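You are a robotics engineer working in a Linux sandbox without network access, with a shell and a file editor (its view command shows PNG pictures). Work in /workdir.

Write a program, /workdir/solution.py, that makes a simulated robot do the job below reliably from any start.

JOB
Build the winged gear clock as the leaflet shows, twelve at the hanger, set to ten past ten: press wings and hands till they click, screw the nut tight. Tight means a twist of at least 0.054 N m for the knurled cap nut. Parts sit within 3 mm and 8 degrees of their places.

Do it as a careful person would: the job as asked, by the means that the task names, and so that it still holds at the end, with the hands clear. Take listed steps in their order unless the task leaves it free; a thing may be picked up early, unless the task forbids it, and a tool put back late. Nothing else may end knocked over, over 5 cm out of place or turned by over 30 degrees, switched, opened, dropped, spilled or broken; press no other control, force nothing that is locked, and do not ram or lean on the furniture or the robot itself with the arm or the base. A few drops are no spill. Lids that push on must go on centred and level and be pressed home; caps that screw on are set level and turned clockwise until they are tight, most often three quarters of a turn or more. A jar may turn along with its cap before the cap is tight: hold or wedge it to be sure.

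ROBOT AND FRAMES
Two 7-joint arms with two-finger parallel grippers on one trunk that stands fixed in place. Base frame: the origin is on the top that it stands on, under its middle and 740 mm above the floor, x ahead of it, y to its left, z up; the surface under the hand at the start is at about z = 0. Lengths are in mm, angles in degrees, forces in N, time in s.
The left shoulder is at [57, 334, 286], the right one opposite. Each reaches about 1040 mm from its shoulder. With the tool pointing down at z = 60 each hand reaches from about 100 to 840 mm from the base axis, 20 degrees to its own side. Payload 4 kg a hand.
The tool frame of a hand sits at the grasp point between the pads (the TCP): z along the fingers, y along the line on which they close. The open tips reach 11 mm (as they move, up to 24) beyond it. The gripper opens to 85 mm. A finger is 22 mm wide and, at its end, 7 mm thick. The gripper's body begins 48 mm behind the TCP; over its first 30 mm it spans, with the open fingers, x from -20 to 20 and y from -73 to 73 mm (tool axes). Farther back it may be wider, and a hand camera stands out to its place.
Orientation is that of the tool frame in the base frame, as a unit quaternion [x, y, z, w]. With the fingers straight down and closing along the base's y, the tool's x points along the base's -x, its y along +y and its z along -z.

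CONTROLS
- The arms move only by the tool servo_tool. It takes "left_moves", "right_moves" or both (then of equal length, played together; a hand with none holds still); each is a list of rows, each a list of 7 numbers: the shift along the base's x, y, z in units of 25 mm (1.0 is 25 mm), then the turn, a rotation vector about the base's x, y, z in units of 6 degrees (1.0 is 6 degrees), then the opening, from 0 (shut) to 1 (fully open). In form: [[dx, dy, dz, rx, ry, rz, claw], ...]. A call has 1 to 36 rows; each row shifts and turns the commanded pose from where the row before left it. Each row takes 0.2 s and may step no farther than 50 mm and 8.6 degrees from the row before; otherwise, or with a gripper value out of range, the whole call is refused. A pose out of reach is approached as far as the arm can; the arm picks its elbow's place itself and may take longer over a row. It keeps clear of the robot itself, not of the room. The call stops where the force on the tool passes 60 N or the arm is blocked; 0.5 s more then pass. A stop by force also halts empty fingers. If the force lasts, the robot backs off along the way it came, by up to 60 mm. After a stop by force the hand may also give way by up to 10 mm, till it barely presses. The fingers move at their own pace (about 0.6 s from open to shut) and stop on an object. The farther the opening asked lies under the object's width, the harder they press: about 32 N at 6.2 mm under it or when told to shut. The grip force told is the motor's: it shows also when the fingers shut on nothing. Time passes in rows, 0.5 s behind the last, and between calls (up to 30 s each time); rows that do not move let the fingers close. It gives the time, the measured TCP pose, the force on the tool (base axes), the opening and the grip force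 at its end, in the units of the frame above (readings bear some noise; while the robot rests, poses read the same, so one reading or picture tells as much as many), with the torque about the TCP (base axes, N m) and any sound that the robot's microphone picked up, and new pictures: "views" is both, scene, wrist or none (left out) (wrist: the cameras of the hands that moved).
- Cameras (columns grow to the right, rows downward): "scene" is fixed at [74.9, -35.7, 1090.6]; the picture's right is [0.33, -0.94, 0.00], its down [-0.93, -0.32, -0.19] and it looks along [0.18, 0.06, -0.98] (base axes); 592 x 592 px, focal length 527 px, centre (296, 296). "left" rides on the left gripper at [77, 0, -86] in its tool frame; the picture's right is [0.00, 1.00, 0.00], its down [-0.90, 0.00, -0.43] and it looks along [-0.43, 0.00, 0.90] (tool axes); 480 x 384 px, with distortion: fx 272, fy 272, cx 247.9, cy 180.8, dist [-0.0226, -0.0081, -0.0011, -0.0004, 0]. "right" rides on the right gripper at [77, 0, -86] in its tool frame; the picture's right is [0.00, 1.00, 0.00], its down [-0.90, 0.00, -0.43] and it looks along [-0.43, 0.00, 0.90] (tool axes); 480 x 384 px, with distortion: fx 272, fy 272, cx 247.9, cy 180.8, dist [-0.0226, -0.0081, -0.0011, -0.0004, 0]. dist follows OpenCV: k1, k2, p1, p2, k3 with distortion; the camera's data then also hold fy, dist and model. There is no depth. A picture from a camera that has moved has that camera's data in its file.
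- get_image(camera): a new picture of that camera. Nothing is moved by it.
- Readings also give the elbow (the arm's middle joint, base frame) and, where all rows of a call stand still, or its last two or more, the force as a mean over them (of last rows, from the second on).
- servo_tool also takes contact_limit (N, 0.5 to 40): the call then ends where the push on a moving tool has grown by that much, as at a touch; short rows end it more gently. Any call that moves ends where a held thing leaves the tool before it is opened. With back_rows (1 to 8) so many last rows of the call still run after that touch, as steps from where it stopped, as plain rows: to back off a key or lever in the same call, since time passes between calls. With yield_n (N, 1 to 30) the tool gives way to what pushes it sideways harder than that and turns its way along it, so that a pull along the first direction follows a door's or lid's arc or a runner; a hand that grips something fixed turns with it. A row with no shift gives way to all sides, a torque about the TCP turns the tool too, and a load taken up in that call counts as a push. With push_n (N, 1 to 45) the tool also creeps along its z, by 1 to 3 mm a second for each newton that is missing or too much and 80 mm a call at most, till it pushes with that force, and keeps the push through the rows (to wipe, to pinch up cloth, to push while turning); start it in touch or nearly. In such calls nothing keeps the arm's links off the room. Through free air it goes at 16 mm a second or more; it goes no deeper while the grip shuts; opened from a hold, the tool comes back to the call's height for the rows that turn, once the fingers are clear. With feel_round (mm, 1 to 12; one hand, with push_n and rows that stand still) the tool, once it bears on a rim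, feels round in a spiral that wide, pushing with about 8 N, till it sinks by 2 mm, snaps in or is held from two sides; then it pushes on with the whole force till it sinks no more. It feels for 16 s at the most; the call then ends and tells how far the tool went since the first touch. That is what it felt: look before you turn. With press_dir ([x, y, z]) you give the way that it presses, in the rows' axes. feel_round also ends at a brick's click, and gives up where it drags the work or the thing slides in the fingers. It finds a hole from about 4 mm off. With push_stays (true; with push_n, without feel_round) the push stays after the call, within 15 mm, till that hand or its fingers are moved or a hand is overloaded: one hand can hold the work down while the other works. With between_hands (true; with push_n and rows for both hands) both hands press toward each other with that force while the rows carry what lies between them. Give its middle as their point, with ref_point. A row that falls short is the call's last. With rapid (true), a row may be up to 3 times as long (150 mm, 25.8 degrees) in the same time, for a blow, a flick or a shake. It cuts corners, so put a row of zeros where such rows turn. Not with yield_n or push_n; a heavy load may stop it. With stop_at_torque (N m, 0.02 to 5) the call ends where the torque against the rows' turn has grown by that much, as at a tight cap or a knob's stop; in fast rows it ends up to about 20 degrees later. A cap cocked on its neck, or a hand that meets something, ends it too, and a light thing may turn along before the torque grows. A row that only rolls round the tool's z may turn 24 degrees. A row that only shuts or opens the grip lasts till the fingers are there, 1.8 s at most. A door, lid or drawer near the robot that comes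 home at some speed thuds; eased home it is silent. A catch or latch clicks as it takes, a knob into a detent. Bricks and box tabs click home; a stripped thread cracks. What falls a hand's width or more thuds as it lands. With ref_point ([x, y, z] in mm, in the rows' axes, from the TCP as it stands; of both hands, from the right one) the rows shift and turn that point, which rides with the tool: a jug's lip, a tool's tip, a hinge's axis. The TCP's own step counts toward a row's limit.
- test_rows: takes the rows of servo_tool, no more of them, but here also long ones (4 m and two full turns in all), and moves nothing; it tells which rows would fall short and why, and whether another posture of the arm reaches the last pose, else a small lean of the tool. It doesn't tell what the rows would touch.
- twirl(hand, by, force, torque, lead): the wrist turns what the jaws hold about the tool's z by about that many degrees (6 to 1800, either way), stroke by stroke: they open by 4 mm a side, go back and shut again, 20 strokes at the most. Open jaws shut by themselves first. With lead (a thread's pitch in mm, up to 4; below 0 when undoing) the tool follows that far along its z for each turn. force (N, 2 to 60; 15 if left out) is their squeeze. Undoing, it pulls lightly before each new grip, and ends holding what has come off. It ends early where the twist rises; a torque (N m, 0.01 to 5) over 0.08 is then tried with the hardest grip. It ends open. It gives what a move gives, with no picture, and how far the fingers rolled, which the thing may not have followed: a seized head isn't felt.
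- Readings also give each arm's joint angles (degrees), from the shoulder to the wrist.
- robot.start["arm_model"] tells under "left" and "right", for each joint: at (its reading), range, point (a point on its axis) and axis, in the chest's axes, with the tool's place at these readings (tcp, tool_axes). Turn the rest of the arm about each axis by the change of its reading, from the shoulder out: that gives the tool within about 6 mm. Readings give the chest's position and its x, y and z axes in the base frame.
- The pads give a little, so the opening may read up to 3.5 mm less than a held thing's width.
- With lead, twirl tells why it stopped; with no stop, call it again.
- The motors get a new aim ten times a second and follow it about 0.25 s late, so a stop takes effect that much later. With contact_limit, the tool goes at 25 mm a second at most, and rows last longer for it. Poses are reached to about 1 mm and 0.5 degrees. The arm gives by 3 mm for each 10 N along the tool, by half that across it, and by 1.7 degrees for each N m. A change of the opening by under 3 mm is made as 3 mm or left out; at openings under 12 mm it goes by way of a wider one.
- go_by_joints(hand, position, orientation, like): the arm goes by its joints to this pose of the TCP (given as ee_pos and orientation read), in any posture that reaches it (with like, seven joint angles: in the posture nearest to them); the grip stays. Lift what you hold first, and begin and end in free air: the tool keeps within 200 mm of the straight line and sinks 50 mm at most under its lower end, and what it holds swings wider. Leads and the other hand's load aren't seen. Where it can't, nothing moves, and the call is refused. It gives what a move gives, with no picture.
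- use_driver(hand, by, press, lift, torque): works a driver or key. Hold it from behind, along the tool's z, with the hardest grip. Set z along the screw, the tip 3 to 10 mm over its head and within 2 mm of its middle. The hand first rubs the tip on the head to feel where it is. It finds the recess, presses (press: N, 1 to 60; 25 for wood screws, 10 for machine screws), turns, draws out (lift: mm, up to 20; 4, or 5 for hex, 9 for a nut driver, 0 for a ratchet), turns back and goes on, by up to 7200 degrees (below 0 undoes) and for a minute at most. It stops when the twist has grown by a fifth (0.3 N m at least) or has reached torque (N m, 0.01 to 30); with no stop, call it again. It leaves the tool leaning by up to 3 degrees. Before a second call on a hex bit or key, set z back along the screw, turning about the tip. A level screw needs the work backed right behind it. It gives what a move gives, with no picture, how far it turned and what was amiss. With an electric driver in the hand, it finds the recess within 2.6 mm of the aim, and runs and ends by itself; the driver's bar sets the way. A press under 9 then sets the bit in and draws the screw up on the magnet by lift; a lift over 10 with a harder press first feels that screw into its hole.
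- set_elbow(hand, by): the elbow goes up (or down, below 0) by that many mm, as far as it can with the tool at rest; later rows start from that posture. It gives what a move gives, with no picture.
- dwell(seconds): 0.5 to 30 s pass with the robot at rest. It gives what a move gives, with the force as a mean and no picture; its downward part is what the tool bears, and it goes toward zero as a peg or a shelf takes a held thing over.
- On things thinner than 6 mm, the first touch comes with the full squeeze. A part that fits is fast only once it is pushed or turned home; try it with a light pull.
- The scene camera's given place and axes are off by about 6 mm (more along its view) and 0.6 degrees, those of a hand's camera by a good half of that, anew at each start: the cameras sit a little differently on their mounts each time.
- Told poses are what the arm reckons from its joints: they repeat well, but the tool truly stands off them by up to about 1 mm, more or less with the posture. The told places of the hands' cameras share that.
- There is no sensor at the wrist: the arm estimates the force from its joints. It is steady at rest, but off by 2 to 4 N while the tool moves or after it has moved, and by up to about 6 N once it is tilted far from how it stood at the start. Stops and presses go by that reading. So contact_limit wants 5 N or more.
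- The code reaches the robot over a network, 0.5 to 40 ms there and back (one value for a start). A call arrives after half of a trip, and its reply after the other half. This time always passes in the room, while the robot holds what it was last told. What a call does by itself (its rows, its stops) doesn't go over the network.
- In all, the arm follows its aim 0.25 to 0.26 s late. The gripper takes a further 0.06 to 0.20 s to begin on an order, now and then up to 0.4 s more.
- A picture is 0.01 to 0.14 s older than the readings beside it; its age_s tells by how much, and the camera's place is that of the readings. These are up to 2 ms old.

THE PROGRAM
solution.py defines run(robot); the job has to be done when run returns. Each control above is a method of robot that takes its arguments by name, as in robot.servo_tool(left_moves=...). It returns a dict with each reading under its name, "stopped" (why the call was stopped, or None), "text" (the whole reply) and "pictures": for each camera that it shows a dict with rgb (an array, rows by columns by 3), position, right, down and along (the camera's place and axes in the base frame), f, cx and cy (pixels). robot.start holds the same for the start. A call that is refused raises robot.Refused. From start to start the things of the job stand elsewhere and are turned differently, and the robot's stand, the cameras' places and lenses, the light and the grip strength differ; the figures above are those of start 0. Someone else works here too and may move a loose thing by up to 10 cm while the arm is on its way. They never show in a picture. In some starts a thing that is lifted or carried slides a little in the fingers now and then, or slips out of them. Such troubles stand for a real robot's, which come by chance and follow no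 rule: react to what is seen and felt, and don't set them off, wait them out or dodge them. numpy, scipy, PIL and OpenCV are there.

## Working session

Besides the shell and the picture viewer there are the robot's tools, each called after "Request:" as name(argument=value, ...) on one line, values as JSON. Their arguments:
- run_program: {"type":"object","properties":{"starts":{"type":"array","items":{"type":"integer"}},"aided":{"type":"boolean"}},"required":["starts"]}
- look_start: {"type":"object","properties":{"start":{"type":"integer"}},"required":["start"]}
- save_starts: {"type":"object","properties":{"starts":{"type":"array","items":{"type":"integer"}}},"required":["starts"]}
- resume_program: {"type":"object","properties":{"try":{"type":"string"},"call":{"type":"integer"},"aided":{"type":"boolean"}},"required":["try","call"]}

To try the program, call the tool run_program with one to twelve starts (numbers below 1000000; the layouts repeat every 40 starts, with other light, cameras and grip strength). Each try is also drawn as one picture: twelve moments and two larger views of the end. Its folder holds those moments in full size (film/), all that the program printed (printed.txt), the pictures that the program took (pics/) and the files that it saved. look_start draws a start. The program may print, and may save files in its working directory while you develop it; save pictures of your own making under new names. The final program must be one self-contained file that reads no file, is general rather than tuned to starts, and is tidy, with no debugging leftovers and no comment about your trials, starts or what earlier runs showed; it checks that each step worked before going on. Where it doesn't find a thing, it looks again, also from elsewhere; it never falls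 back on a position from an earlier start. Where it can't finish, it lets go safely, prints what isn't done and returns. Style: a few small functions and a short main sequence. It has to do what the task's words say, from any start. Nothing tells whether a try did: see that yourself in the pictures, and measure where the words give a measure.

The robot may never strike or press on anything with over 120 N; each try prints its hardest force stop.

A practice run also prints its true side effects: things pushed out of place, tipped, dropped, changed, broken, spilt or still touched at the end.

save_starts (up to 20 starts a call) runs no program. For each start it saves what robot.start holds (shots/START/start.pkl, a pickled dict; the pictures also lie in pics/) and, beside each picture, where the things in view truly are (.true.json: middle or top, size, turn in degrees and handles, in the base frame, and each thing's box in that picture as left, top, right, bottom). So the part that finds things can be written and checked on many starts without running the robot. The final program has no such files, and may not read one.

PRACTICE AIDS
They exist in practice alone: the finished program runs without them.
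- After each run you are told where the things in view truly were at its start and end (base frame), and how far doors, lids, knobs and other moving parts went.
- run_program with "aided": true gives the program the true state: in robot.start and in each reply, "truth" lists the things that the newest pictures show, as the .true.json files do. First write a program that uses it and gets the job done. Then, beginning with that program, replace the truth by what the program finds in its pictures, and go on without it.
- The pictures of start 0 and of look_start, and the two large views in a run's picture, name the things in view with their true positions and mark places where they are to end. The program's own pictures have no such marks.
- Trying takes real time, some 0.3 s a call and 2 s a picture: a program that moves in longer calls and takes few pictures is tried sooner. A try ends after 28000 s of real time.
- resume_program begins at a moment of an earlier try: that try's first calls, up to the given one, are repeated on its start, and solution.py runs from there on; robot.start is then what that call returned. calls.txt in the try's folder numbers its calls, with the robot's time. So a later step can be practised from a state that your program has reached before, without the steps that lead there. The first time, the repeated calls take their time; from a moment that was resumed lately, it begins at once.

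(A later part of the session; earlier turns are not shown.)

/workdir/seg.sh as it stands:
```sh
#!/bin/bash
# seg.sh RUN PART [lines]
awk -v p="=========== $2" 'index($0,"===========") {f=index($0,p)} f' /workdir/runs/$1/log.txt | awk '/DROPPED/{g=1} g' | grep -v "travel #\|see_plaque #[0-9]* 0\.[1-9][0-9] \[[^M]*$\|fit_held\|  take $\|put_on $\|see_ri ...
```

```bash
cd /workdir; cat src/e_plan.py src/f_bench.py
```

```text
# ---------------------------------------------------------------- choosing poses

CAMERA_AND_WRIST = np.array([[(20, -25, -130), (105, 25, -68)], [(-45, -45, -360), (45, 45, -78)]])
PLAY = 10


def skin(boxes, margin):
    """Points on the boxes, grown by the margin, and by more the farther they are from the finger tips."""
    clouds = []
    for low, high in boxes:
        back = (boxes[0, 1, 2] - high[2]) / 20
        grow = margin * np.array([1 + back, 1 + back, back])
        low, high = low - grow, high + grow
        points = combinations(*(np.linspace(a, b, int(7 * (b - a) / max(high - low)) + 2) for a, b in zip(low, high))).T
        clouds.append(points[((points == low) | (points == high)).any(1)])
    return np.float32(np.vstack(clouds))


class Room:
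    """The room that a hand needs while its fingers go from one opening to the other."""

    def __init__(self, opening, shut):
        boxes = np.vstack([gripper_boxes(opening, shut), CAMERA_AND_WRIST])
        self.tips = combinations((-12, 12), (-opening / 2 - 8, opening / 2 + 8), finger_drop(shut)).T
        self.tight, self.wide = skin(boxes, 1.2), skin(boxes, 3.5)

    def crowding(self, poses, relief):
        """A cost for coming near to things; infinite where the hand would touch one."""
        tight, wide = (relief.gap(apply(np.float32(poses), cloud)).min(-1) for cloud in (self.tight, self.wide))
        return np.where(tight > 1, 0.5 * (2.2 - tight).clip(0) + 0.7 * (wide < 0), np.inf)


def cheapest(rough, rest):
    """The least of the rough costs plus the rest, which takes long to work out, and its index."""
    order, best = np.argsort(rough)[:np.isfinite(rough).sum()], (np.inf, 0)
    for start in range(0, min(len(order), 12000), 100):
        some = order[start:start + 100]
        if rough[some[0]] + 0.2 > best[0]:
            break
        best = min(best, *zip(rough[some] + rest(some), some))
    return best


def lean_in(grasps):
    """By how much the tool is turned from the part's axis, about the line on which the fingers close."""
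    return np.degrees(np.arctan2(grasps[..., 2, 0], -grasps[..., 2, 2]))


@functools.cache
def list_grasps(part, handle):
    """Tool poses in the part's frame that pinch its handle and clear the rest of it, and a cost for each."""
    drop = finger_drop(handle.width)
    leans = np.array([0, 8, 16, 24, 36, 50, 65, 80, 95, 105, 115, 125, 135, 145, 170])
    lean, shift, depth = combinations(np.r_[leans, -leans[1:]], (0, 4, -4, 6, -6, 8, -8, 11, -11), np.arange(-2, 7.5))
    pinches = spin(lean, 1) @ DOWN @ frame(np.c_[shift, 0 * shift, depth - drop])
    line = apply(inv(pinches), np.outer(np.arange(0.25, handle.height, 0.5) - handle.height / 2, UP))
    held = ((np.abs(line[..., 0]) < 10) & (line[..., 2] < drop - 1)).sum(1) / 2
    costs = 7 / (held + 0.1) + np.abs(shift) / 12 + (handle is not part.hub) * (7 - depth) / 2
    grasps = (handle.frames[:, None] @ pinches[held > 2]).reshape(-1, 4, 4)
    costs = np.add.outer(handle.costs, costs[held > 2]).ravel()
    fingers, gaps = skin(gripper_boxes(handle.width + PLAY, handle.width + 2), 1), -np.inf
    for held_up in frame((400, 0, 300), [(0, 0, 0), (180, 0, 0)]):
        own = Relief([apply(held_up, part.points[length(part.points[:, :2]) > handle.radius])])
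        gaps = np.maximum(gaps, np.concatenate([own.gap(apply(np.float32(held_up @ some), fingers[fingers[:, 2] > 10])).min(1)
                                                for some in np.array_split(grasps, 50)]))
    return grasps[gaps > 1], (costs + 0.5 * (2.2 - gaps).clip(0))[gaps > 1]


def seat_poses(plaque, part, grasps):
    """Tool poses that put the part on its seat, for each grasp, and their costs."""
    lean = np.abs(lean_in(grasps))
    allowed = (lean < 5) & (length(origin(grasps)[:, :2]) < 3.5) if part.kind == "nut" else lean < 30
    seats = plaque.pose @ part.seat @ spin(np.arange(part.symmetry) * 360 / part.symmetry)
    return seats[:, None] @ grasps, np.where(allowed & (part.handle is part.hub), lean / 15, np.inf)


def stand_poses(spots, part, grasps, lean):
    """Tool poses that set the part down on the spots, as upright as the tool may lean, and their costs."""
    tools = spin(lean_in(grasps).clip(-lean, 64), 1) @ DOWN
    poses = tools @ inv(grasps)
    lowest = apply(poses, part.corners)[..., 2].min(1)
    floor = np.minimum(lowest, apply(tools, [(x, 0, finger_drop(part.handle.width)) for x in (-13, 13)])[..., 2].min(1) - 1.6)
    tools = moved(tools, -np.c_[apply(poses, [part.middle])[:, 0, :2], floor])
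    places = frame(spots)[:, None] @ spin(np.arange(0, 360, 45))
    return places.reshape(-1, 1, 4, 4) @ tools, (tilt_of(poses) / 25) ** 2 + 6 * (tilt_of(poses) > 77) + (lowest - floor) / 4


# ---------------------------------------------------------------- the bench

class Bench:
    """The arms, what they have seen of the things before them, and where they can go."""

    def __init__(self, robot):
        self.robot, self.arms = robot, [Arm(robot, "left"), Arm(robot, "right")]
        self.parts = make_parts()
        self.ring = next(part for part in self.parts if part.kind == "ring")
        self.plaque, self.leaflet, self.boards = make_plaque(self.parts), make_leaflet(), [make_board(), make_board()]

    def things(self, *but):
        return [thing for thing in (self.plaque, self.leaflet, *self.boards, *self.parts)
                if thing.pose is not None and thing not in but]

    def loose(self):
        return [part for part in self.parts if not part.seated]

    def missing(self):
        return [part for part in self.parts if part.pose is None]

    def relief(self, *but):
        disc = grid(70, 70, 2)[length(grid(70, 70, 2)) < 70]
        robot = [raised(disc + at, 500) for at in [(0, 0)] + [arm.shoulder[:2] for arm in self.arms]]
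        return Relief([apply(thing.pose, thing.top) for thing in self.things(*but)] + robot)

    def other(self, arm):
        return self.arms[arm is self.arms[0]]

    def use(self, arm):
        """Makes way for the arm."""
        other, self.arm = self.other(arm), arm
        if length(origin(other.aim) - origin(other.park)) > 10:
            other.travel(other.park)
        return arm

    def hush(self):
        for arm in self.arms:
            arm.sounds = ""

    def clicked(self):
        return any("snap" in arm.sounds for arm in self.arms)

    def let_go(self, part):
        """Lowers what the hand still holds till it touches, opens the hand and lifts it clear."""
        arm = self.arm
        arm.aim = arm.pose
        if arm.holding and arm.width > 5:
            arm.feel(moved(arm.aim, -apply(arm.aim, arm.load)[:, 2].min() * UP))
        arm.move(opening=max(arm.width, part.handle.width + PLAY))
        arm.load = FINGER_TIPS
        arm.move(arm.aloft(arm.aim))

    def stand_back(self):
        for arm in self.arm, self.other(self.arm):
            with contextlib.suppress(Setback, self.robot.Refused):
                arm.travel(arm.park)

    def awkwardness(self, arm, poses):
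        """A cost for tool poses that strain the arm, slant, or come near the other hand or the wall."""
        wrist = origin(poses) - HAND * poses[..., :3, 2]
        wall = max(self.arms[0].shoulder[1] + 95, *(board.pose[1, 3] + 260 for board in self.boards))
        cost = arm.strain(poses) + (tilt_of(poses @ DOWN) / 30) ** 2
        cost += (np.maximum(wrist[..., 1] + 50, poses[..., 1, 3] + 100) - wall).clip(0) / 8
        return np.where(length((wrist - origin(self.other(arm).park))[..., :2]) > 170, cost, np.inf)

    def hindrance(self, arm, poses, room, relief):
        """A cost for tool poses near things; infinite where the way up from them is out of reach."""
        way_up = moved(poses, np.multiply.outer(np.outer((0.5, 1), (SWING_HEIGHT - poses[:, 2, 3]).clip(0)), UP))
        return np.where(np.isfinite(arm.strain(way_up)).all(0), room.crowding(poses, relief), np.inf)

    def best_pose(self, poses, costs, room, arms=None, but=()):
        """The arm, and the one of the tool poses, that cost least."""
        relief, choices = self.relief(*but), []
        for arm in arms or self.arms:
            rough = costs + self.awkwardness(arm, poses) + 0.5 * (arm is not self.arm) + RANDOM.uniform(0, 0.1, len(poses))
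            choices.append((*cheapest(rough, lambda some: self.hindrance(arm, poses[some], room, relief)), arm))
        cost, index, arm = min(choices, key=first)
        if cost == np.inf:
            raise Setback("the place is out of reach")
        return self.use(arm), poses[index]

    # ------------------------------------------------------------ looking

    def look(self, target, distance, count=2, arm=None, along=None):
        """Views of the target by one arm, each from another side; the first looks along that direction, if it can."""
        yaw, pitch, roll, farther = combinations(range(0, 360, 15), (0, 12, -12, 24, -24), (0, 15, -15, 28, -28), (1, 1.2, 1.5))
        poses = spin(yaw) @ spin(pitch, 1) @ spin(roll, 0) @ DOWN
        sights = (poses @ CAMERA)[:, :3, 2]
        poses = moved(poses, target - (distance * farther)[:, None] * sights - origin(poses @ CAMERA))
        costs = (np.abs(pitch) + np.abs(roll)) / 20 + 6 * (farther - 1) + 20 * (poses[:, 2, 3] < 70)
        wish, views = 0 if along is None else 6 * (1 - sights @ along), []
        for _ in range(count):
            arm, pose = self.best_pose(poses, costs + wish, Room(JAWS + 20, JAWS - 20), arm and [arm])
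            arm.travel(pose, None if arm.holding else JAWS)
            views.append(arm.view())
            costs, wish = costs + 10 * ramp(sights @ views[-1].pose[:3, 2], 0.87, 0.95), 0
        return views

    def prepare(self):
        """Brings the arms into their posture, adjusts the cameras and finds all things."""
        for arm in self.arms:
            arm.move(moved(arm.aim, (min(0, 380 - arm.aim[0, 3]), 0, 400 - arm.aim[2, 3])))
        for arm in reversed(self.arms):
            arm.swing(arm.park)
        views = self.survey()
        for arm in reversed(self.arms):
            views += self.adjust(arm)
        self.sift(views, [np.zeros(3)])

    def sweep(self, shift):
        """Views of the whole table from high up."""
        views = []
        for arm, (outer, inner) in zip(self.arms, ((330, 40), (-560, -260))):
            for x, y, pitch in (310, outer, 0), (440, outer, 12), (440, inner, 12), (310, inner, 0):
                self.use(arm).travel(frame((x, y + shift, 260)) @ spin(180) @ spin(pitch, 1) @ DOWN)
                views.append(arm.view())
        return views

    def survey(self):
        """Finds the plaque, the boards and the leaflet, and returns the views."""
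        views = []
        for shift in 0, -80:
            views += self.sweep(shift)
            self.plaque.pose, score = find_plaque(self.plaque, views, (100, -420), (500, 320))
            scores, seeds = [score], strewn((200, -700, 0, 60), (450, 600, 0, 120), 60000)
            for thing in self.boards:
                thing.pose, score = search(thing, views, seeds, FLAT * 4, 2)
                scores, seeds = scores + [score], seeds[length(origin(seeds) - origin(thing.pose)) > 250]
            seeds = strewn((500, -450, 0, -110), (720, 350, 0, -70), 40000)
            self.leaflet.pose, score = search(self.leaflet, views, seeds, FLAT * 4, 2)
            if min(scores + [score]) > 0.18:
                return views
        raise Setback("the plaque, the boards and the leaflet are not all in sight")

    def adjust(self, arm):
        """Learns how the arm's camera sits, and returns the views that this took."""
        for _ in range(3):
            arm.mount = np.eye(4)
            views = self.look(origin(self.plaque.pose) + 20 * UP, 215, 4, arm)
            self.plaque.pose, _ = find_plaque(self.plaque, views[-2:], *self.around_plaque())
            calibrate(arm, self.plaque, views)
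            if min(match(self.plaque.edges, self.plaque.pose[None], [view])[0] for view in views) > 0.35:
                return views
        raise Setback("the camera could not be adjusted")

    def around_plaque(self):
        return origin(self.plaque.pose)[:2] - 130, origin(self.plaque.pose)[:2] + 130

    def see_plaque(self, views):
        """Follows the plaque and what is on it in the views, or else from higher up; tells whether the views showed it."""
        plaque, last = self.plaque, self.plaque.pose
        plaque.edges = np.vstack([plaque_edges()] + [placed(part.edges[::3], inv(last) @ part.pose) if part.seated else part.socket
                                                     for part in self.parts])
        pose, score = track_plaque(plaque, [view.without(set(self.loose()) - set(self.missing())) for view in views])
        stayed = found = score > 0.2 and length(origin(pose - last)) < 7 and abs(yaw_of(inv(last) @ pose)) < 5
        for distance in 260, 350:
            if not found:
                pose, score = find_plaque(plaque, self.look(origin(last), distance, 2, self.arm), *self.around_plaque())
                found = score > 0.22
        if not found:
            raise Setback("the plaque is not in sight")
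        plaque.pose = pose
        for part in self.parts:
            if part.seated:
                part.pose = pose @ inv(last) @ part.pose
        return stayed

    def recognise(self, views, spot):
        """Works out which small parts lie at the spot, and how."""
        support, sightings = self.relief(self.leaflet, *self.loose()), []
        for part in self.loose():
            if part.colour:
                here = part.pose is not None and length((part.place - spot)[:2]) < part.size + 5
                pose, score = fit_lying(part, views, part.place if here else spot, support)
                part.pose = None if here else part.pose
                score -= 0.05 * sum(length(apply(pose, [part.middle])[0] - miss) < 8 for miss in part.misses)
                if (part.pose is None or score > part.score - 0.05) and is_whole(part, pose, views):
                    sightings.append((score + 0.05 * (part.pose is None), score, part, pose))
        for _, score, part, pose in sorted(sightings, key=first, reverse=True):
            taken = cKDTree(np.vstack([apply(other.pose, other.points) for other in self.things(part)]) * (1, 1, 0.5))
            shared = (taken.query(apply(pose, part.points) * (1, 1, 0.5))[0] < 4).mean()
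            if score > (0.12 if part.handled else 0.18) + 0.15 * shared:
                part.pose, part.score = pose, score

    def see_ring(self, views, low, high):
        views = [view.without(self.things(self.ring)) for view in views]
        pose, score = fit_ring(self.ring, views, strewn((*low, 0, 0), (*high, 20, 360), 16000))
        self.ring.pose = pose if score > 0.24 else None

    def examine(self, part, arm):
        """Looks closely at where the part was last seen, also from low down if it may have tipped; returns the views."""
        place, tipped = part.place, 45 < tilt_of(part.pose) < 150
        views = self.look(place, 175 if part.colour else 250, 2, arm)
        for way in (1, -1) if part.colour and (tipped or part.handled) else ():
            views += self.look(place, 160, 1, self.arm, unit(way * part.pose[:3, 2 * tipped] - UP))
        if part is self.ring:
            self.see_ring(views, place[:2] - 30, place[:2] + 30)
        else:
            self.recognise(views, place)
        if part.pose is None:
            part.misses.append(place)
        return views

    def visit(self, spot):
        """Takes a close look at the spot, and a second one if a lost part shows there only faintly."""
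        lost = [part for part in self.missing() if part.handled]
        with contextlib.suppress(Setback):
            self.recognise(self.look(spot, 175), spot)
            for part in lost:
                if part.pose is not None and part.score < 0.25:
                    self.examine(part, self.arm)

    def sift(self, views, tried):
        """Visits what the views show besides the known things, until no part is missing."""
        low, high = (100, min(board.pose[1, 3] for board in self.boards) - 220), (600, 700)
        if self.ring.pose is None:
            self.see_ring(views, low, high)
        for _ in range(4 + 2 * len(self.missing())):
            spots = np.vstack([view.without(self.things()).spots() for view in views])
            spots = spots[((spots[:, :2] > low) & (spots[:, :2] < high)).all(1)]
            spots[:, 3] -= 0.1 * ramp(spots[:, 0], 480, 540) + 0.2 * (cKDTree(tried).query(spots[:, :3])[0] < 20)
            if not any(part.colour for part in self.missing()) or spots[:, 3].max(initial=0) < 0.26:
                return
            tried.append(spots[spots[:, 3].argmax(), :3])
            self.visit(tried[-1])

    def rummage(self, part, views, place):
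        """Looks for a small part on top of the other things about a place, where it would not stand out."""
        points = np.vstack([apply(thing.pose, thing.points) for thing in self.things(self.leaflet, *self.boards)])
        spots = points[np.unique(points[:, :2] // 35, axis=0, return_index=True)[1]]
        support, tried = self.relief(self.leaflet, *self.loose()), [np.zeros(3)]
        fits = [fit_lying(part, views, spot, support) for spot in spots if length((spot - place)[:2]) < 130]
        for pose, score in sorted(fits, key=lambda fit: -fit[1]):
            spot = apply(pose, [part.middle])[0]
            new = length(tried - spot).min() > 15 and len(tried) <= 3
            if part.pose is None and new and score > 0.14 and is_whole(part, pose, views):
                tried.append(spot)
                self.visit(spot)

    def hunt(self, part, near):
        """Looks for a missing part near a place first, and then all over the table."""
        tried, part.handled = [np.zeros(3)], True
        ys = [board.pose[1, 3] for board in self.boards]
        places = [near, self.plaque.place, *(board.place for board in self.boards)]
        for place in places + list(combinations((230, 430), np.linspace(min(ys) - 80, max(ys) + 80, 5), 0).T):
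            with contextlib.suppress(Setback):
                views = self.look(place * (1, 1, 0), 270)
                self.sift(views, tried)
                if part.pose is None and part.colour:
                    self.rummage(part, views, place)
            if part.pose is not None:
                return True
        return False

    def misfit(self, part, views):
        """The part's pose in the frame of its seat, or None if it does not show there."""
        seat = self.plaque.pose @ part.seat
        if part is self.ring:
            pose, score = fit_ring(part, views, seat @ strewn((-3, -3, 0, 0), (3, 3, 2, 360), 2000))
        else:
            seeds = seat @ strewn((-2, -2, -5 * (part.kind == "nut"), 0), (2, 2, 3, 360), 8000)
            pose, score = search(part, views, seeds, FREE * 0.7, 1, part.colour)
        return inv(seat) @ pose if score > 0.15 and is_whole(part, pose, views) else None

    # ------------------------------------------------------------ planning

    def free_spots(self, part):
        """A few level, empty spots between the boards; best those that both arms reach."""
        relief, box = self.relief(part), np.ones((2 * int(max(part.size + 8, 32)),) * 2)
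        ys = sorted(board.pose[1, 3] for board in self.boards)
        spots = combinations(np.arange(180, 460, 10), np.arange(ys[0], ys[1], 10), 0).T
        high, low = (extreme(relief.heights, box)[relief.cells(spots)] for extreme in (cv2.dilate, cv2.erode))
        spots[:, 2] = high
        costs = high - low + high / 20 + length(spots - (330, 0, 0)) / 200 + RANDOM.uniform(0, 0.2, len(spots))
        for arm in self.arms:
            costs += 4 * ramp(np.abs(length(spots[:, :2] - arm.shoulder[:2]) - 480), 140, 260)
        chosen = []
        for _ in range(3):
            chosen.append(spots[costs.argmin()])
            costs += 100 * (length(spots - chosen[-1]) < 60)
        return np.array(chosen)

    def best_move(self, part, arm, grasps, costs, to_seat, held=False):
        """The cheapest way to take the part and put it on its seat or on a free spot: cost, grasp and the part's last pose."""
        room, relief = Room(part.handle.width + PLAY, part.handle.width + 2), self.relief(part)

        def rough(poses):
            clear = relief.gap(apply(poses, room.tips)).min(-1) > 1
            return np.where(clear & (poses[..., 2, 2] < -0.4), self.awkwardness(arm, poses), np.inf)

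        def rest(some):
            picking = 0 if held else self.hindrance(arm, part.pose @ grasps[some % len(grasps)], room, relief)
            return picking + self.hindrance(arm, ends[some], room, relief)

        if not held:
            costs = costs + rough(part.pose @ grasps) + RANDOM.uniform(0, 0.2, len(grasps))
            best = np.argsort(costs)[:5000]
            grasps, costs = grasps[best], costs[best]
        if to_seat:
            ends, tolls = seat_poses(self.plaque, part, grasps)
        else:
            ends, tolls = stand_poses(self.free_spots(part), part, grasps, 60 if part.kind == "wing" else 41)
        totals, ends = (costs + tolls + rough(ends)).ravel(), ends.reshape(-1, 4, 4)
        cost, index = cheapest(totals, rest)
        grasp = grasps[index % len(grasps)]
        return cost, grasp, ends[index] @ inv(grasp)

    def plan(self, part):
        """The arm (None if neither can), the grasp, and the part's pose on the plaque (None if it must be set down first)."""
        part.handle, best = part.rim if tilt_of(part.pose) > 100 else part.hub, (np.inf, None, None, None)
        for to_seat, toll in (True, 0), (False, 7):
            for arm in self.arm, self.other(self.arm):
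                if best[0] > toll + 2:
                    cost, grasp, end = self.best_move(part, arm, *list_grasps(part, part.handle), to_seat)
                    move = cost + toll + 0.7 * (arm is not self.arm), arm, grasp, inv(self.plaque.pose) @ end if to_seat else None
                    best = min(best, move, key=first)
        return best[1:]
```

```bash
cd /workdir; cat src/g_main.py; cat hooks.py; cat drop.py
```

```text
# ---------------------------------------------------------------- handling the parts

TRIES = 16
NUT_TORQUE = 0.09
PROBES = np.vstack([(0, 0), polar(1.3, np.arange(0, 360, 60)), (0, 0), polar(2.5, np.arange(0, 360, 45))])


def check_grip(arm, part):
    if abs(arm.width - part.handle.width + 0.5) > 3:
        raise Setback("it is not in the fingers")


def drag(bench, part):
    """Pulls a part that is hard to take, with the shut finger tips on its highest point: toward open ground, or else aside."""
    points, away = apply(part.pose, part.points), part.place - bench.plaque.place
    tops = points[points[:, 2] > points[:, 2].max() - 1]
    top = tops[length(tops - tops.mean(0)).argmin()]
    way = unit((away if length(away) < 150 else bench.free_spots(part)[0] - part.place) * (1, 1, 0))
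    way, part.drags = apply(spin((0, 0, 80, -80)[part.drags % 4]), [way])[0], part.drags + 1
    shift, yaw = combinations((0, 6, 10), range(0, 360, 15))
    poses = frame(top + finger_drop(0) * UP) @ spin(yaw) @ frame(np.outer(shift, (1, 0, 0))) @ DOWN
    arm, pose = bench.best_pose(poses, shift / 5, Room(0, 0), but=[part])
    arm.travel(moved(pose, 15 * UP), 0)
    arm.feel(moved(pose, -5 * UP))
    arm.feel(moved(arm.aim, 35 * way), 15)
    arm.rise(30)
    part.pose = moved(part.pose, 20 * way)


def take(bench, part):
    """Shuts the fingers on the part; returns the grasp, and the seat if the grasp suits one."""
    place, views = part.place, bench.examine(part, bench.plan(part)[0])
    if part.pose is None:
        bench.hunt(part, place)
        raise Setback("it lay elsewhere")
    arm, grasp, seat = bench.plan(part)
    if arm is None:
        drag(bench, part)
        raise Setback("there was no way to take it")
    across = (part.pose @ grasp)[:3, 1]
    back = unit(UP - across[2] * across)
    bench.use(arm).travel(moved(part.pose @ grasp, 50 * back), part.handle.width + PLAY)
    view = arm.view()
    if match(part.edges, part.pose[None], [view], 1, part.colour)[0] < 0.1:
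        raise Setback("it has been moved")
    part.pose, _ = search(part, views + [view], part.pose[None], 0.6 * FLAT + (0, 0, 0.6, 0, 0, 0), 0, part.colour)
    arm.reach(moved(part.pose @ grasp, 35 * back))
    part.handled = True
    short = arm.feel(part.pose @ grasp, 8)
    if short > 2.5:
        part.bumps += 1
        if part.bumps % 2 == 0:
            drag(bench, part)
        raise Setback("the fingers met something")
    arm.move(moved(arm.aim, (short > 0) * back), opening=0)
    if arm.width < 3:
        part.misses.append(part.place)
    check_grip(arm, part)
    arm.load = np.vstack([FINGER_TIPS, apply(inv(grasp), part.corners)])
    return grasp, seat


def release(arm, part):
    arm.move(opening=part.handle.width + PLAY)
    arm.load = FINGER_TIPS
    arm.move(moved(arm.aim, -8 * arm.aim[:3, 2]), moved(arm.aim, 40 * UP - 8 * arm.aim[:3, 2]))


def set_down(bench, part, grasp, came_from):
    """Stands the held part on a free spot, from where it can be taken in a better way.
    A part that leans is let go on the move, so that it topples onto its foot."""
    arm = bench.arm
    cost, _, spot = min((bench.best_move(part, arm, grasp[None], 0, False, held=True) for _ in range(3)), key=first)
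    part.pose = spot if cost < np.inf else came_from
    arm.travel(moved(part.pose @ grasp, 30 * UP))
    arm.feel(moved(part.pose @ grasp, -6 * UP))
    over = -part.pose[:3, 2] * (1, 1, 0) * (cost < np.inf)
    arm.move(moved(arm.aim, 4 * over))
    arm.move(moved(arm.aim, 4 * over), moved(arm.aim, 10 * over), moved(arm.aim, 14 * over), opening=part.handle.width + PLAY)
    release(arm, part)


def line_up(bench, part, planned, seat):
    """Brings the held part just over its seat, steering by the hand's camera; returns the tool's aim that seats the part."""
    arm, grasp, seen, lags = bench.arm, planned, 0, []
    for _ in range(6):
        end = bench.plaque.pose @ seat @ grasp
        above = moved(end, (part.sink + 6) * UP)
        if seen:
            for goal in moved(above, (arm.aim[2, 3] - above[2, 3]).clip(0) * UP), above:
                if arm.feel(goal, 8) == 0:
                    lags.append(origin(arm.aim - arm.pose) * (1, 1, 0))
        else:
            arm.travel(arm.aloft(end))
        if seen == 2:
            return moved(end, sum(lags, np.zeros(3)) / (len(lags) + 0.5))
        check_grip(arm, part)
        view = arm.view()
        grasp, _ = fit_held(part, planned, view)
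        part.pose = arm.pose @ inv(grasp)
        seen = seen + 1 if bench.see_plaque([view]) else 0
        if tilt_of(grasp @ inv(planned)) > 20 or not seen and arm.strain(bench.plaque.pose @ seat @ grasp) == np.inf:
            raise Setback("its seat is out of reach with this grasp")
    raise Setback("it could not be lined up")


def probe(arm, part, end, shift):
    """Lowers the held part, that far aside, till it touches; returns how high it then is over its seat."""
    low = min(2.8, part.sink / 5) if part.clicks else -2
    heights = np.r_[np.arange(arm.pose[2, 3] - end[2, 3] + 2, low, -1.8), low]
    arm.move(*frame(np.c_[np.tile(shift, (len(heights), 1)), heights]) @ end, contact_limit=11)
    check_grip(arm, part)
    height = arm.pose[2, 3] - end[2, 3]
    if height > part.sink + 3.5 and part.kind != "ring":
        raise Setback("it has slid in the fingers")
    return height


def put_on(bench, part, grasp, seat):
    """Lowers the held part onto its pin, probing round for that if need be. What is to click is let go over its catch:
    it may turn between the pads on its way down, and can't be set right once it is fast.
    The nut sinks only a little onto its thread, so it first touches the arbor's tip with its face to gauge the height."""
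    arm = bench.arm
    for _ in range(2):
        end = line_up(bench, part, grasp, seat)
        if part.kind == "nut":
            end = moved(end, (probe(arm, part, end, 5 * end[:2, 1]) - part.sink) * UP)
            arm.rise(6)
        for shift in PROBES:
            if probe(arm, part, end, shift) < min(5, part.sink / 2) or part.kind == "ring" or bench.clicked():
                part.pose, part.seated, part.fast = bench.plaque.pose @ seat, True, bench.clicked()
                return release(arm, part)
    raise Setback("it did not go onto its pin")


def carry(bench, part):
    """Brings the part to its seat, or a step nearer to that."""
    grasp, seat = take(bench, part)
    arm, came_from = bench.arm, part.pose
    try:
        arm.rise(20)
        check_grip(arm, part)
        if seat is not None:
            return put_on(bench, part, grasp, seat)
    except Setback as setback:
        arm.move(opening=0)
        print(f"{part.name}: {setback if arm.width > 5 else 'it has slipped out of the fingers'}")
    if arm.width > 5:
        return set_down(bench, part, grasp, came_from)
    place, part.pose = origin(arm.pose), bench.plaque.pose @ part.seat
    bench.let_go(part)
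    part.seated = length((place - origin(part.pose))[:2]) < 15
    if not part.seated:
        part.pose = None
        bench.hunt(part, place)


def hover(bench, part, tools, costs, opening):
    """Brings a hand over the seated part; returns the one of the tool poses (in the seat's frame) that it chose."""
    arm, pose = bench.best_pose(moved(bench.plaque.pose @ part.seat @ tools, 2 * UP), costs, Room(opening + 6, 16), but=[part])
    local = inv(bench.plaque.pose) @ moved(pose, -2 * UP)
    arm.travel(moved(pose, (110 - pose[2, 3]) * UP), opening)
    if not bench.see_plaque([arm.view()]):
        raise Setback("the plaque has been moved")
    pose = bench.plaque.pose @ local
    arm.reach(moved(pose, (105 - pose[2, 3]) * UP))
    return pose


def press(bench, part):
    """Presses the hub home with the finger tips, either side of the arbor for a hand, till it clicks."""
    opening = 0.6 * part.hub.width * (part.kind == "hand")
    yaw, lean = combinations(range(0, 360, 15), (0, 10, -10, 20, -20))
    tips = frame(np.c_[10 * np.sign(lean), 0 * lean, 0 * lean - finger_drop(opening)])
    pose = hover(bench, part, frame(part.hub.height * UP) @ spin(yaw) @ spin(lean, 1) @ DOWN @ tips, np.abs(lean) / 5, opening)
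    arm = bench.arm
    if arm.feel(moved(pose, -2 * UP)) > 10:
        raise Setback("the fingers met something")
    for force in 20, 32, 45:
        if not bench.clicked():
            arm.push(force)
    part.fast = bench.clicked()
    arm.rise(40)


def screw(bench, part):
    """Turns the nut down its thread till it is tight."""
    yaw = np.arange(0, 360, 15)
    pose = hover(bench, part, frame((4 + finger_drop(part.hub.width)) * UP) @ spin(yaw) @ DOWN, 0, part.hub.width + PLAY)
    arm = bench.arm
    if arm.feel(pose, 8) > 2:
        raise Setback("the fingers met something")
    arm.move(opening=0)
    check_grip(arm, part)
    arm.push(8)
    part.fast = any(arm.twirl(1080, NUT_TORQUE) for _ in range(4)) and arm.twirl(180, NUT_TORQUE)
    arm.rise(40)


def turn_true(bench, part, misfit):
    """Turns a seated part by its hub to where it should point."""
    seat, arm = bench.plaque.pose @ part.seat, bench.arm
    part.turns += 1
    for arm in arm, bench.other(arm):
        cost, grasp, _ = bench.best_move(part, arm, *list_grasps(part, part.hub), True)
        if cost < np.inf:
            start = seat @ frame(misfit[2, 3] / 2 * UP) @ spin(yaw_of(misfit)) @ grasp
            bench.use(arm).travel(moved(start, 40 * UP), part.hub.width + PLAY)
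            if arm.feel(start, 8) < 2.5:
                arm.move(opening=0)
                check_grip(arm, part)
                steps = np.outer(np.arange(1, 9) / 8, UP)
                arm.move(*seat @ frame(steps, -yaw_of(misfit) * steps) @ inv(seat) @ arm.aim)
            return release(arm, part)
    raise Setback("there is no way to take it")


def inspect(bench, part):
    """Looks at how the part sits and sets that right where it can; tells whether it sat as it should."""
    views = bench.look(origin(bench.plaque.pose @ part.seat), 190 if part.colour else 250)
    if not bench.see_plaque(views):
        return False
    misfit = bench.misfit(part, views)
    if misfit is not None:
        part.pose = bench.plaque.pose @ part.seat @ misfit
        part.askew = part.symmetry == 1 and abs(yaw_of(misfit)) > 8
    if part.fast and (part.kind != "nut" or misfit is not None and misfit[2, 3] < -1.8):
        return True
    aside, tilt, high = (3.3, 12, 6) if part.clicks else (2.2, 7, 3)
    if misfit is None or length(origin(misfit)[:2]) > aside or tilt_of(misfit) > tilt or misfit[2, 3] > high:
        part.seated = part.fast
        raise Setback("it is not on its seat")
    if part.symmetry == 1 and abs(yaw_of(misfit)) > min(2.5 + 0.6 * part.turns, 6):
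        turn_true(bench, part, misfit)
    elif part.clicks:
        press(bench, part)
    elif part.kind == "nut":
        screw(bench, part)
    else:
        return True
    return False


def install(bench, part):
    """Gets the part onto its seat and makes it fast; tells whether that worked."""
    bench.hush()
    for _ in range(TRIES):
        try:
            if part.pose is None and not any(bench.hunt(part, bench.plaque.place) for _ in range(2)):
                return False
            if not part.seated:
                carry(bench, part)
            if part.seated and any(inspect(bench, part) for _ in range(3)):
                return True
        except (Setback, bench.robot.Refused) as setback:
            print(f"{part.name}: {setback}")
            bench.let_go(part)
    return False


def run(robot):
    bench = Bench(robot)
    left = list(bench.parts)
    try:
        bench.prepare()
        while left and install(bench, left[0]):
            left.pop(0)
    except (Setback, robot.Refused) as setback:
        print(setback)
    bench.stand_back()
    undone = [part.name for part in bench.parts if part in left or part.askew]
    print("Not done: " + ", ".join(undone) if undone else "The clock is built.")


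# ================================================================ practice logging
import pickle, time, traceback, types
np.set_printoptions(precision=1, suppress=True, linewidth=200)
NAME={'brass gear':'large brass gear','black gear':'small black gear','cap nut':'knurled cap nut'}
OFF={'left wing':(25,-17),'right wing':(-25,-17),'hour hand':(0,-18.5),'minute hand':(0,-29.5)}
LOG=[]; TRUTH={}; STATE=types.SimpleNamespace(tag='',t=0,calls=0,bench=None,depth=0,drift=0)
import builtins
def note(*a):
    with open('log.txt','a') as f: builtins.print(*a,file=f)
def say(*a): note('%4d %5.0f'%(STATE.calls,STATE.t),' '*STATE.depth,*a)
def print(*a): note(*a); builtins.print(*a)
def perr(p,P):
    t=TRUTH.get(NAME.get(p.name,p.name)); o=OFF.get(p.name,(0,0))
    if t is None or P is None: return ''
    return 'err %s t%.0f/%d y%.0f'%(apply(P,[[-o[0],-o[1],p.hub.height/2]])[0]-t['centre'],tilt_of(P),t['tilt'],wrap(yaw_of(P)-t['yaw'],360/p.symmetry)*(t['tilt']<60 and 'cap' not in p.name))
class Spy:
    def __init__(self,robot): self.r=robot; self.start=robot.start; self.Refused=robot.Refused
    def __getattr__(self,name):
        def call(**k):
            STATE.calls+=1
            if STATE.t>7000 or time.time()-STATE.t0>9000: raise TimeoutError
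            try: r=getattr(self.r,name)(**k)
            except self.Refused as e: say('REFUSED',name,str(e)[:200]); raise
            STATE.t=r.get('time_s',STATE.t)
            if name=='get_image':
                TRUTH.update({t['name']:t for t in r.get('truth',[])}); B=STATE.bench; A=B.arms[k['camera']=='right']
                pic=dict(r['pictures'][A.side]); pic['rgb']=cv2.imencode('.png',pic['rgb'])[1]
                LOG.append(dict(name=STATE.tag,side=A.side,pic=pic,pose=A.pose,width=A.width,truth=r.get('truth',[]),call=STATE.calls,
                                poses={t.name:t.pose for t in B.things()},seated=[p.name for p in B.parts if p.seated]))
            if r.get('heard'): say('HEARD',r['heard'])
            if r.get('stopped') and 'as was asked' not in r['stopped'] and name!='twirl' and 'feel_round' not in k: say('STOPPED',name,r['stopped'][:160])
            if name=='twirl': say('twirl',r['stopped'],[l for l in r['text'].split('\n') if l.startswith(('fingers','strokes'))],r[k['hand']+'_ee_pos'])
            return r
        return call
def wrapf(owner,name,before=None,after=None):
    g=globals(); old=g[name] if owner is None else getattr(owner,name)
    def new(*a,**k):
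        tag=STATE.tag
        if before: STATE.tag=tag+'/'+name; m=before(*a,**k); say(name,m) if m is not None else 0; STATE.depth+=1
        try: r=old(*a,**k)
        finally:
            if before: STATE.tag=tag; STATE.depth-=1
        if after: m=after(r,*a,**k); say(name,'#%d'%(len(LOG)-1),m) if m is not None else 0
        return r
    if owner is None: g[name]=new
    else: setattr(owner,name,new)
def _init(r,b,robot): STATE.bench=b
wrapf(Bench,'__init__',None,_init)
def _inst(b,p): STATE.tag=p.name; return '=========== '+p.name
wrapf(None,'install',_inst)
for n in ('take','put_on','set_down','press','screw','turn_true','drag'): wrapf(None,n,lambda *a:'')
for n in ('line_up','inspect'): wrapf(None,n,lambda *a:None)
wrapf(Bench,'hunt',lambda b,p,n:'%s near %s'%(p.name,n))
wrapf(Bench,'rummage',lambda b,p,V,n:'%s'%n.round(),lambda *a:FL.clear())
wrapf(Bench,'visit',lambda b,s:FL.clear())
wrapf(Bench,'examine',lambda *a:None,lambda r,b,p,a:'gone' if p.pose is None else '%s %.2f %s tilt %.0f %s'%(b.arm.side,p.score,p.place,tilt_of(p.pose),perr(p,p.pose)))
wrapf(Bench,'adjust',lambda *a:None,lambda r,b,a:'%s %s %s %s'%(a.side,origin(a.mount),turn_of(a.mount).round(2),[round(float(match(b.plaque.edges,b.plaque.pose[None],[v])[0]),2) for v in r]))
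wrapf(Bench,'plan',None,lambda r,b,p:'NONE' if r[0] is None else '%s lean %.0f hub %s %s'%(r[0].side,lean_in(r[1]),origin(inv(r[1])@frame((0,0,p.hub.height/2))),'seat' if r[2] is not None else 'STAGE'))
_fl=fit_lying; FL=[]
def fit_lying(p,V,spot,sup,*o):
    r=_fl(p,V,spot,sup,*o)
    if r[1]>.12: FL.append('%s%s %.2f%s'%('^'*len(o),p.name[:5],r[1],'' if is_whole(p,r[0],V) else '-'))
    return r
def _rec(r,b,V,spot): m='%s %s missing %d'%(spot.round(),FL,len(b.missing())); FL.clear(); return m
wrapf(Bench,'recognise',None,_rec)
_search=search
def search(thing,*a,**k):
    r=_search(thing,*a,**k); STATE.score=r[1]; return r
def _fp(r,b,V):
    t=TRUTH.get('clock plaque'); P=b.plaque.pose
    return '%.2f %s %.1f %s'%(STATE.score,origin(P),yaw_of(P),'' if r else 'MOVED')+(' err %s %.0f'%((apply(P,[[0,9,32]])[0]-t['centre'])[:2],wrap(yaw_of(P)-t['yaw'])) if t else '')
wrapf(Bench,'see_plaque',None,_fp)
def _tr(r,A,goal,*a,**k):
    d=np.array(A.joints)-A.posture(A.pose)[0]; off=length(origin(A.pose)-origin(A.aim)); STATE.drift=max(STATE.drift,abs(A.joints[2]))
    if abs(A.joints[2])>25 or off>2.5: return '%s JOINTS %s off %.1f at %s elbow %s'%(A.side,np.array(A.joints),off,origin(A.pose),A.last[A.side+'_elbow'])
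wrapf(Arm,'travel',None,_tr)
wrapf(Bench,'see_ring',None,lambda r,b,*a:'%.2f %s'%(STATE.score,perr(b.ring,b.ring.pose)))
def _fh(r,p,g,v):
    hub=frame(np.r_[unit(origin(g)[:2])*p.band,p.hub.height/2]); d=inv(g)@r[0]; P=v.tool@inv(r[0])
    return '%.2f hub %s turned %s w %.1f | on seat %s %.1f %s'%(r[1],origin(inv(r[0])@hub),turn_of(inv(d)),v.arm.width,origin(inv(STATE.bench.plaque.pose@p.seat)@P),wrap(yaw_of(inv(STATE.bench.plaque.pose@p.seat)@P),360/p.symmetry),perr(p,P))
wrapf(None,'fit_held',None,_fh)
wrapf(Bench,'misfit',None,lambda r,b,p,V:'%s %.2f %s'%(p.name,STATE.score,'None' if r is None else '%s tilt %.1f yaw %.1f %s'%(origin(r),tilt_of(r),wrap(yaw_of(r),360/p.symmetry),perr(p,b.plaque.pose@p.seat@r))))
def _mv(r,A,*P,**k):
    off=length(origin(A.pose)-origin(A.aim))
    if r and off>2.5 and P and len(P)==2 and P[0] is P[1]: return 'LAG %s %s'%(origin(A.pose)-origin(A.aim),[l[:200] for l in A.last['text'].split('\n') if not l.startswith(('left_','right_','chest','time_s'))])
    if 'feel_round' in k: return 'FEEL %s w %.1f'%([l[:90] for l in A.last['text'].split('\n') if 'first touch' in l or l.startswith('stopped')][:2],A.width)
    if 'contact_limit' in k or 'push_n' in k: return '%s %s off %s F %s'%(k,'' if r else 'touch',origin(A.pose)-origin(P[-1]),np.array(A.last[A.side+'_ft_force']))
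    if k.get('opening')==0: return 'shut %.1f'%A.width
def _rd(r,A,reply): A.last=reply
wrapf(Arm,'read',None,_rd); wrapf(Arm,'move',None,_mv)
_prep=Bench.prepare; _stand=stand_poses
def prepare(b):
    global stand_poses
    _prep(b); todo=SABOTAGE.get(STATE.key,())
    def flipped(spots,part,grasps,lean):
        out=[]
        for l in -41,64:
            tools=spin(l+0*lean_in(grasps),1)@DOWN; poses=tools@inv(grasps); low=apply(poses,part.corners)[...,2].min(1)
            floor=np.minimum(low,apply(tools,[(x,0,finger_drop(part.handle.width)) for x in (-13,13)])[...,2].min(1)-1.6)
            tools=moved(tools,-np.c_[apply(poses,[part.middle])[:,0,:2],floor])
            out.append(((frame(spots)[:,None]@spin(np.arange(0,360,45))).reshape(-1,1,4,4)@tools,((180-tilt_of(poses))/20)**2+(low-floor)/4))
        return np.vstack([o[0] for o in out]),np.vstack([np.broadcast_to(o[1],o[0].shape[:2]) for o in out])
    for i in todo:
        p=b.parts[i]; STATE.tag='sabotage'; say('SABOTAGE',p.name); stand_poses=flipped; plan=b.plan
        def forced(p):
            p.handle=p.hub; r=min(((*b.best_move(p,a,*list_grasps(p,p.hub),False),a) for a in b.arms),key=lambda r:r[0]); return r[3],r[1],None
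        b.plan=forced
        try:
            g,_=take(b,p); A=b.arm; A.rise(20); c,_,E=b.best_move(p,A,g[None],0,False,held=True)
            A.travel(moved(E@g,30*UP)); A.feel(moved(E@g,-4*UP)); o=E[:3,2]*(1,1,0); A.move(moved(A.aim,6*o))
            A.move(moved(A.aim,6*o),moved(A.aim,14*o),moved(A.aim,22*o),opening=p.handle.width+PLAY); release(A,p); p.pose=E
            b.plan=plan; stand_poses=_stand; b.examine(p,A)
        except Setback as e: say('sabotage',e); b.let_go(p)
        b.plan=plan; stand_poses=_stand
        say('SABOTAGED',p.name,TRUTH.get(NAME.get(p.name,p.name),{}).get('tilt'))
Bench.prepare=prepare
SABOTAGE={}
_run=run
def run(robot):
    t0=STATE.t0=time.time(); STATE.key=int(abs(robot.start['pictures']['scene']['position'][0])*10)
    try: _run(Spy(robot))
    except Exception: traceback.print_exc(file=__import__('sys').stdout)
    pickle.dump(dict(log=LOG,mounts={a.side:a.mount for a in STATE.bench.arms}),open('log.pkl','wb'))
    print('drift',STATE.drift,'pictures',len(LOG),'real %.0f cpu %.0f'%(time.time()-t0,time.process_time()))
_put=put_on; DONE=set(); _install=install
def put_on(b,p,g,seat):
    R=np.random.default_rng([STATE.key,b.parts.index(p)])
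    if p.name not in DONE and R.random()<(0.4 if b.parts.index(p)<4 else 0.8):
        DONE.add(p.name); A=b.arm; end=b.plaque.pose@seat@g
        at=origin(b.plaque.pose)+np.r_[polar(80*R.random()**.5,R.uniform(0,360)),0]; d=np.r_[polar(1,R.uniform(0,360)),0]
        end=A.aloft(moved(end,(at-origin(end))*(1,1,0)-60*d)); A.travel(end)
        A.move(moved(end,20*d),moved(end,50*d),moved(end,85*d),opening=p.handle.width+8); A.move(opening=0); say('DROPPED',p.name)
        raise Setback('dropped')
    return _put(b,p,g,seat)
def install(b,p):
    t=STATE.t; r=_install(b,p); say('RESULT',p.name,r,'%.0f s'%(STATE.t-t),'dropped'*(p.name in DONE))
    if not r: print('FAILED',p.name)
    return r or p.kind=='gear'
_print=print
def print(*a): (_print if a[0].startswith(('FAILED','Not','The','drift')) else note)(*a)
```

```bash
cd /workdir; ls runs | tail -15; ./seg.sh 022_start711 "minute hand" 70 150
```

```text
021_start543
021_start589
021_start638
022_start283
022_start459
022_start543
022_start681
022_start686
022_start690
022_start695
022_start701
022_start705
022_start708
022_start711
022_start716
DROPPED minute hand
minute hand: it has slipped out of the fingers
hunt minute hand near [ 376.2 -211.8  108. ]
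rummage [ 376. -212.  108.]
recognise #246 [ 341. -174.   36.] ['^minut 0.15', 'minut 0.16', 'cap n 0.13'] missing 1
recognise #248 [ 385. -117.   23.] ['cap n 0.33'] missing 1
recognise #250 [ 347. -187.   32.] ['^minut 0.13', 'minut 0.16', 'cap n 0.12'] missing 1
rummage [ 321. -163.   13.]
recognise #254 [ 339. -174.   33.] ['^minut 0.15', 'minut 0.21', 'cap n 0.13'] missing 0
recognise #258 [ 340. -174.   35.] ['minut 0.15'] missing 1
examine #258 gone
recognise #260 [ 347. -188.   31.] ['^minut 0.16', 'minut 0.20'] missing 1
recognise #262 [ 260. -150.   29.] ['^minut 0.13', 'minut 0.14'] missing 1
recognise #266 [322. -15.  12.] ['^minut 0.14', 'minut 0.14'] missing 1
recognise #268 [477. -10.  12.] ['minut 0.13-'] missing 1
recognise #270 [475. 183.  12.] ['minut 0.17-'] missing 1
recognise #272 [206. 184.  12.] ['^minut 0.12-', 'minut 0.20-'] missing 1
recognise #274 [523. 141.  12.] ['^minut 0.13', 'minut 0.16-'] missing 1
rummage [340.  86.   4.]
rummage [ 316. -524.    4.]
recognise #280 [ 177. -627.   12.] ['^minut 0.13-', 'minut 0.19-'] missing 1
rummage [ 230. -604.    0.]
recognise #284 [ 449. -620.   12.] ['^minut 0.14-', 'minut 0.16-'] missing 1
rummage [ 430. -604.    0.]
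recognise #288 [ 324. -256.   12.] ['^minut 0.14', 'minut 0.15-'] missing 1
rummage [ 230. -412.    0.]
rummage [ 430. -412.    0.]
recognise #294 [203. -13.  12.] [] missing 1
rummage [ 230. -219.    0.]
recognise #296 [ 350. -182.   32.] ['^minut 0.13-', 'minut 0.16'] missing 1
recognise #298 [ 260. -150.   30.] ['minut 0.14', 'cap n 0.17'] missing 1
recognise #300 [ 292. -115.   29.] ['^minut 0.13', 'minut 0.13', 'cap n 0.15'] missing 1
rummage [ 430. -219.    0.]
recognise #304 [ 340. -175.   34.] ['^minut 0.15', 'minut 0.15', 'cap n 0.17'] missing 1
recognise #306 [ 397. -265.   26.] ['^minut 0.13-', 'minut 0.18-'] missing 1
recognise #308 [ 357. -277.   24.] ['^minut 0.15-', 'minut 0.16-'] missing 1
recognise #312 [268. -19.  12.] ['minut 0.16-'] missing 1
rummage [230. -27.   0.]
rummage [430. -27.   0.]
recognise #316 [309. -54.  46.] ['^minut 0.18-', 'minut 0.19-'] missing 1
recognise #318 [293. -58.  33.] ['^minut 0.15-', 'minut 0.17-'] missing 1
rummage [230. 166.   0.]
rummage [430. 166.   0.]
hunt minute hand near [ 320.5 -162.8   12.9]
rummage [ 321. -163.   13.]
recognise #326 [ 339. -173.   34.] ['^minut 0.15', 'minut 0.17'] missing 1
recognise #328 [ 347. -189.   31.] ['^minut 0.15', 'minut 0.15'] missing 1
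recognise #330 [ 260. -151.   30.] ['^minut 0.13', 'minut 0.15', 'cap n 0.13'] missing 1
rummage [ 321. -163.   13.]
recognise #334 [ 339. -174.   34.] ['^minut 0.18', 'minut 0.18', 'cap n 0.13'] missing 1
recognise #336 [314. -35.  27.] ['^minut 0.15-', 'minut 0.18-'] missing 1
recognise #338 [ 347. -189.   32.] ['minut 0.15'] missing 1
recognise #342 [321. -14.  12.] ['^minut 0.14-', 'minut 0.14-'] missing 1
recognise #344 [316. -78.  12.] ['^minut 0.14-', 'minut 0.18-', 'cap n 0.14'] missing 1
recognise #346 [207. 184.  12.] ['^minut 0.13-', 'minut 0.16-'] missing 1
recognise #348 [478. 181.  12.] ['^minut 0.13-', 'minut 0.16-'] missing 1
recognise #350 [524. 141.  12.] ['^minut 0.13', 'minut 0.14-'] missing 1
rummage [340.  86.   4.]
recognise #354 [ 450. -615.   12.] ['^minut 0.14-', 'minut 0.20'] missing 0
recognise #358 [ 451. -582.   14.] [] missing 1
examine #358 gone
rummage [ 316. -524.    4.]
rummage [ 230. -604.    0.]
rummage [ 430. -604.    0.]
recognise #366 [ 323. -255.   12.] ['^minut 0.14-', 'minut 0.16-'] missing 1
recognise #368 [ 175. -429.   12.] [] missing 1
rummage [ 230. -412.    0.]
recognise #372 [ 414. -296.   12.] ['^minut 0.13-', 'minut 0.13-'] missing 1
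rummage [ 430. -412.    0.]
recognise #376 [203. -13.  12.] [] missing 1
```

```bash
cd /workdir; ./seg.sh 022_start701 "minute hand" 50 150; echo; ./seg.sh 022_start708 "minute hand" 40 150
```

```text
DROPPED minute hand
minute hand: it has slipped out of the fingers
hunt minute hand near [190.1 150.9 106.5]
recognise #188 [134. -71.  12.] [] missing 1
recognise #190 [145. 302.  12.] [] missing 1
rummage [190. 151. 106.]
recognise #192 [215. 141.  26.] ['^minut 0.26', 'minut 0.35', 'cap n 0.12'] missing 0
plan #192 NONE
recognise #196 [214. 141.  26.] ['^minut 0.24', 'minut 0.35'] missing 0
examine #196 right 0.35 [214.3 141.5  26.1] tilt 0 err [-1.8 -0.4  0.1] t0/0 y-0
plan #196 NONE
drag 
move #196 c6 touch off [ 0.2 -0.1  4.9]
move #196 c15  off [-0.7 -2.  -0.8]
minute hand: there was no way to take it
plan #196 NONE
recognise #200 [216. 161.  26.] ['^minut 0.15', 'minut 0.16', 'cap n 0.12'] missing 1
examine #200 gone
hunt minute hand near [216.2 161.4  26.1]
recognise #204 [300.  58.  12.] ['^minut 0.13-', 'minut 0.16-'] missing 1
recognise #206 [324.  60.  12.] ['minut 0.15-'] missing 1
recognise #208 [257. 199.  12.] ['minut 0.13-', 'cap n 0.16'] missing 1
recognise #210 [242. 112.  12.] ['^minut 0.13', 'minut 0.13', 'cap n 0.15'] missing 1
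recognise #212 [317.  14.  12.] ['^minut 0.14-', 'minut 0.17-'] missing 1
recognise #214 [220. 211.  12.] ['^minut 0.12', 'minut 0.12'] missing 1
rummage [216. 161.  26.]
recognise #216 [217. 158.  28.] ['^minut 0.16', 'minut 0.16', 'cap n 0.12'] missing 1
recognise #218 [203. 131.  65.] ['^minut 0.15', 'minut 0.15', 'cap n 0.15'] missing 1
recognise #222 [181. 201.  12.] ['^minut 0.15-', 'minut 0.15-', 'cap n 0.14'] missing 1
recognise #224 [145. 302.  12.] [] missing 1
recognise #226 [329.  40.  12.] ['^minut 0.12-', 'minut 0.16-'] missing 1
recognise #228 [133. -75.  12.] [] missing 1
recognise #230 [160. 200.  12.] ['^minut 0.16-', 'minut 0.16-'] missing 1
rummage [212. 111.  13.]
recognise #232 [217. 159.  31.] ['^minut 0.18', 'minut 0.24', 'cap n 0.13'] missing 1
recognise #236 [ 398. -285.   12.] ['^minut 0.12-', 'minut 0.16', 'cap n 0.58'] missing 0
recognise #240 [ 400. -252.   18.] ['cap n 0.55'] missing 1
examine #240 gone
recognise #242 [401. -92.  12.] ['minut 0.13-'] missing 1
rummage [ 261. -188.    4.]
rummage [278. 401.   4.]
recognise #248 [ 127. -280.   12.] [] missing 1
rummage [ 230. -268.    0.]
recognise #252 [ 486. -407.   12.] ['minut 0.12-'] missing 1
recognise #254 [ 385. -301.   12.] ['minut 0.14-'] missing 1
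rummage [ 430. -268.    0.]
recognise #256 [ 400. -221.   13.] ['minut 0.13-', 'cap n 0.57'] missing 1
recognise #258 [ 398. -236.   11.] ['minut 0.14', 'cap n 0.58'] missing 1
recognise #262 [304.  87.  12.] ['^minut 0.17-', 'minut 0.17-'] missing 1
rummage [230. -81.   0.]

DROPPED minute hand
minute hand: it has slipped out of the fingers
hunt minute hand near [375.3  81.9 107.3]
recognise #214 [429.  73.  12.] ['^minut 0.19-', 'minut 0.19-'] missing 1
rummage [375.  82. 107.]
recognise #216 [337.  86.  30.] ['minut 0.19', 'cap n 0.16'] missing 1
recognise #218 [265.  68.  52.] ['^minut 0.13', 'minut 0.13', 'cap n 0.22'] missing 1
recognise #220 [384.   5.  24.] ['^minut 0.13-', 'minut 0.14-'] missing 1
recognise #224 [436.  32.  12.] ['^minut 0.17-', 'minut 0.17-'] missing 1
recognise #226 [207. 102.  12.] ['minut 0.15-'] missing 1
recognise #228 [ 172. -138.   12.] [] missing 1
rummage [299.  86.  13.]
recognise #230 [337.  86.  30.] ['minut 0.20', 'cap n 0.13'] missing 1
recognise #232 [381.  16.  40.] ['^minut 0.14-', 'minut 0.16-'] missing 1
recognise #234 [370.  28.  52.] ['^minut 0.16-', 'minut 0.18-'] missing 1
recognise #238 [224. 223.  12.] ['^minut 0.18-', 'minut 0.18-'] missing 1
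recognise #240 [193. 510.  12.] ['^minut 0.17', 'minut 0.17'] missing 1
recognise #242 [523. 440.  12.] ['^minut 0.16', 'minut 0.16'] missing 1
rummage [319. 402.   4.]
recognise #246 [347.   3.  12.] [] missing 1
recognise #248 [437. -97.  12.] [] missing 1
rummage [ 323. -212.    4.]
rummage [ 230. -292.    0.]
rummage [ 430. -292.    0.]
rummage [230. -98.   0.]
recognise #258 [ 475. -284.   12.] ['^minut 0.15-', 'minut 0.21', 'cap n 0.52'] missing 0
recognise #262 [ 468. -251.   14.] ['cap n 0.50'] missing 1
examine #262 gone
recognise #264 [305. -31.  12.] [] missing 1
recognise #266 [388. -23.  12.] ['minut 0.14-'] missing 1
rummage [430. -98.   0.]
rummage [230.  95.   0.]
recognise #270 [337.  87.  30.] ['^minut 0.12-', 'minut 0.17', 'cap n 0.15'] missing 1
recognise #272 [226. 179.  22.] ['^minut 0.14', 'minut 0.16-'] missing 1
recognise #276 [341. 279.  12.] [] missing 1
rummage [430.  95.   0.]
recognise #278 [386.   6.  26.] ['^minut 0.15-', 'minut 0.17-'] missing 1
recognise #280 [338.  86.  31.] ['minut 0.13-', 'cap n 0.15'] missing 1
recognise #282 [348. 102.  43.] ['cap n 0.22'] missing 1
recognise #286 [175. 315.  12.] [] missing 1
```

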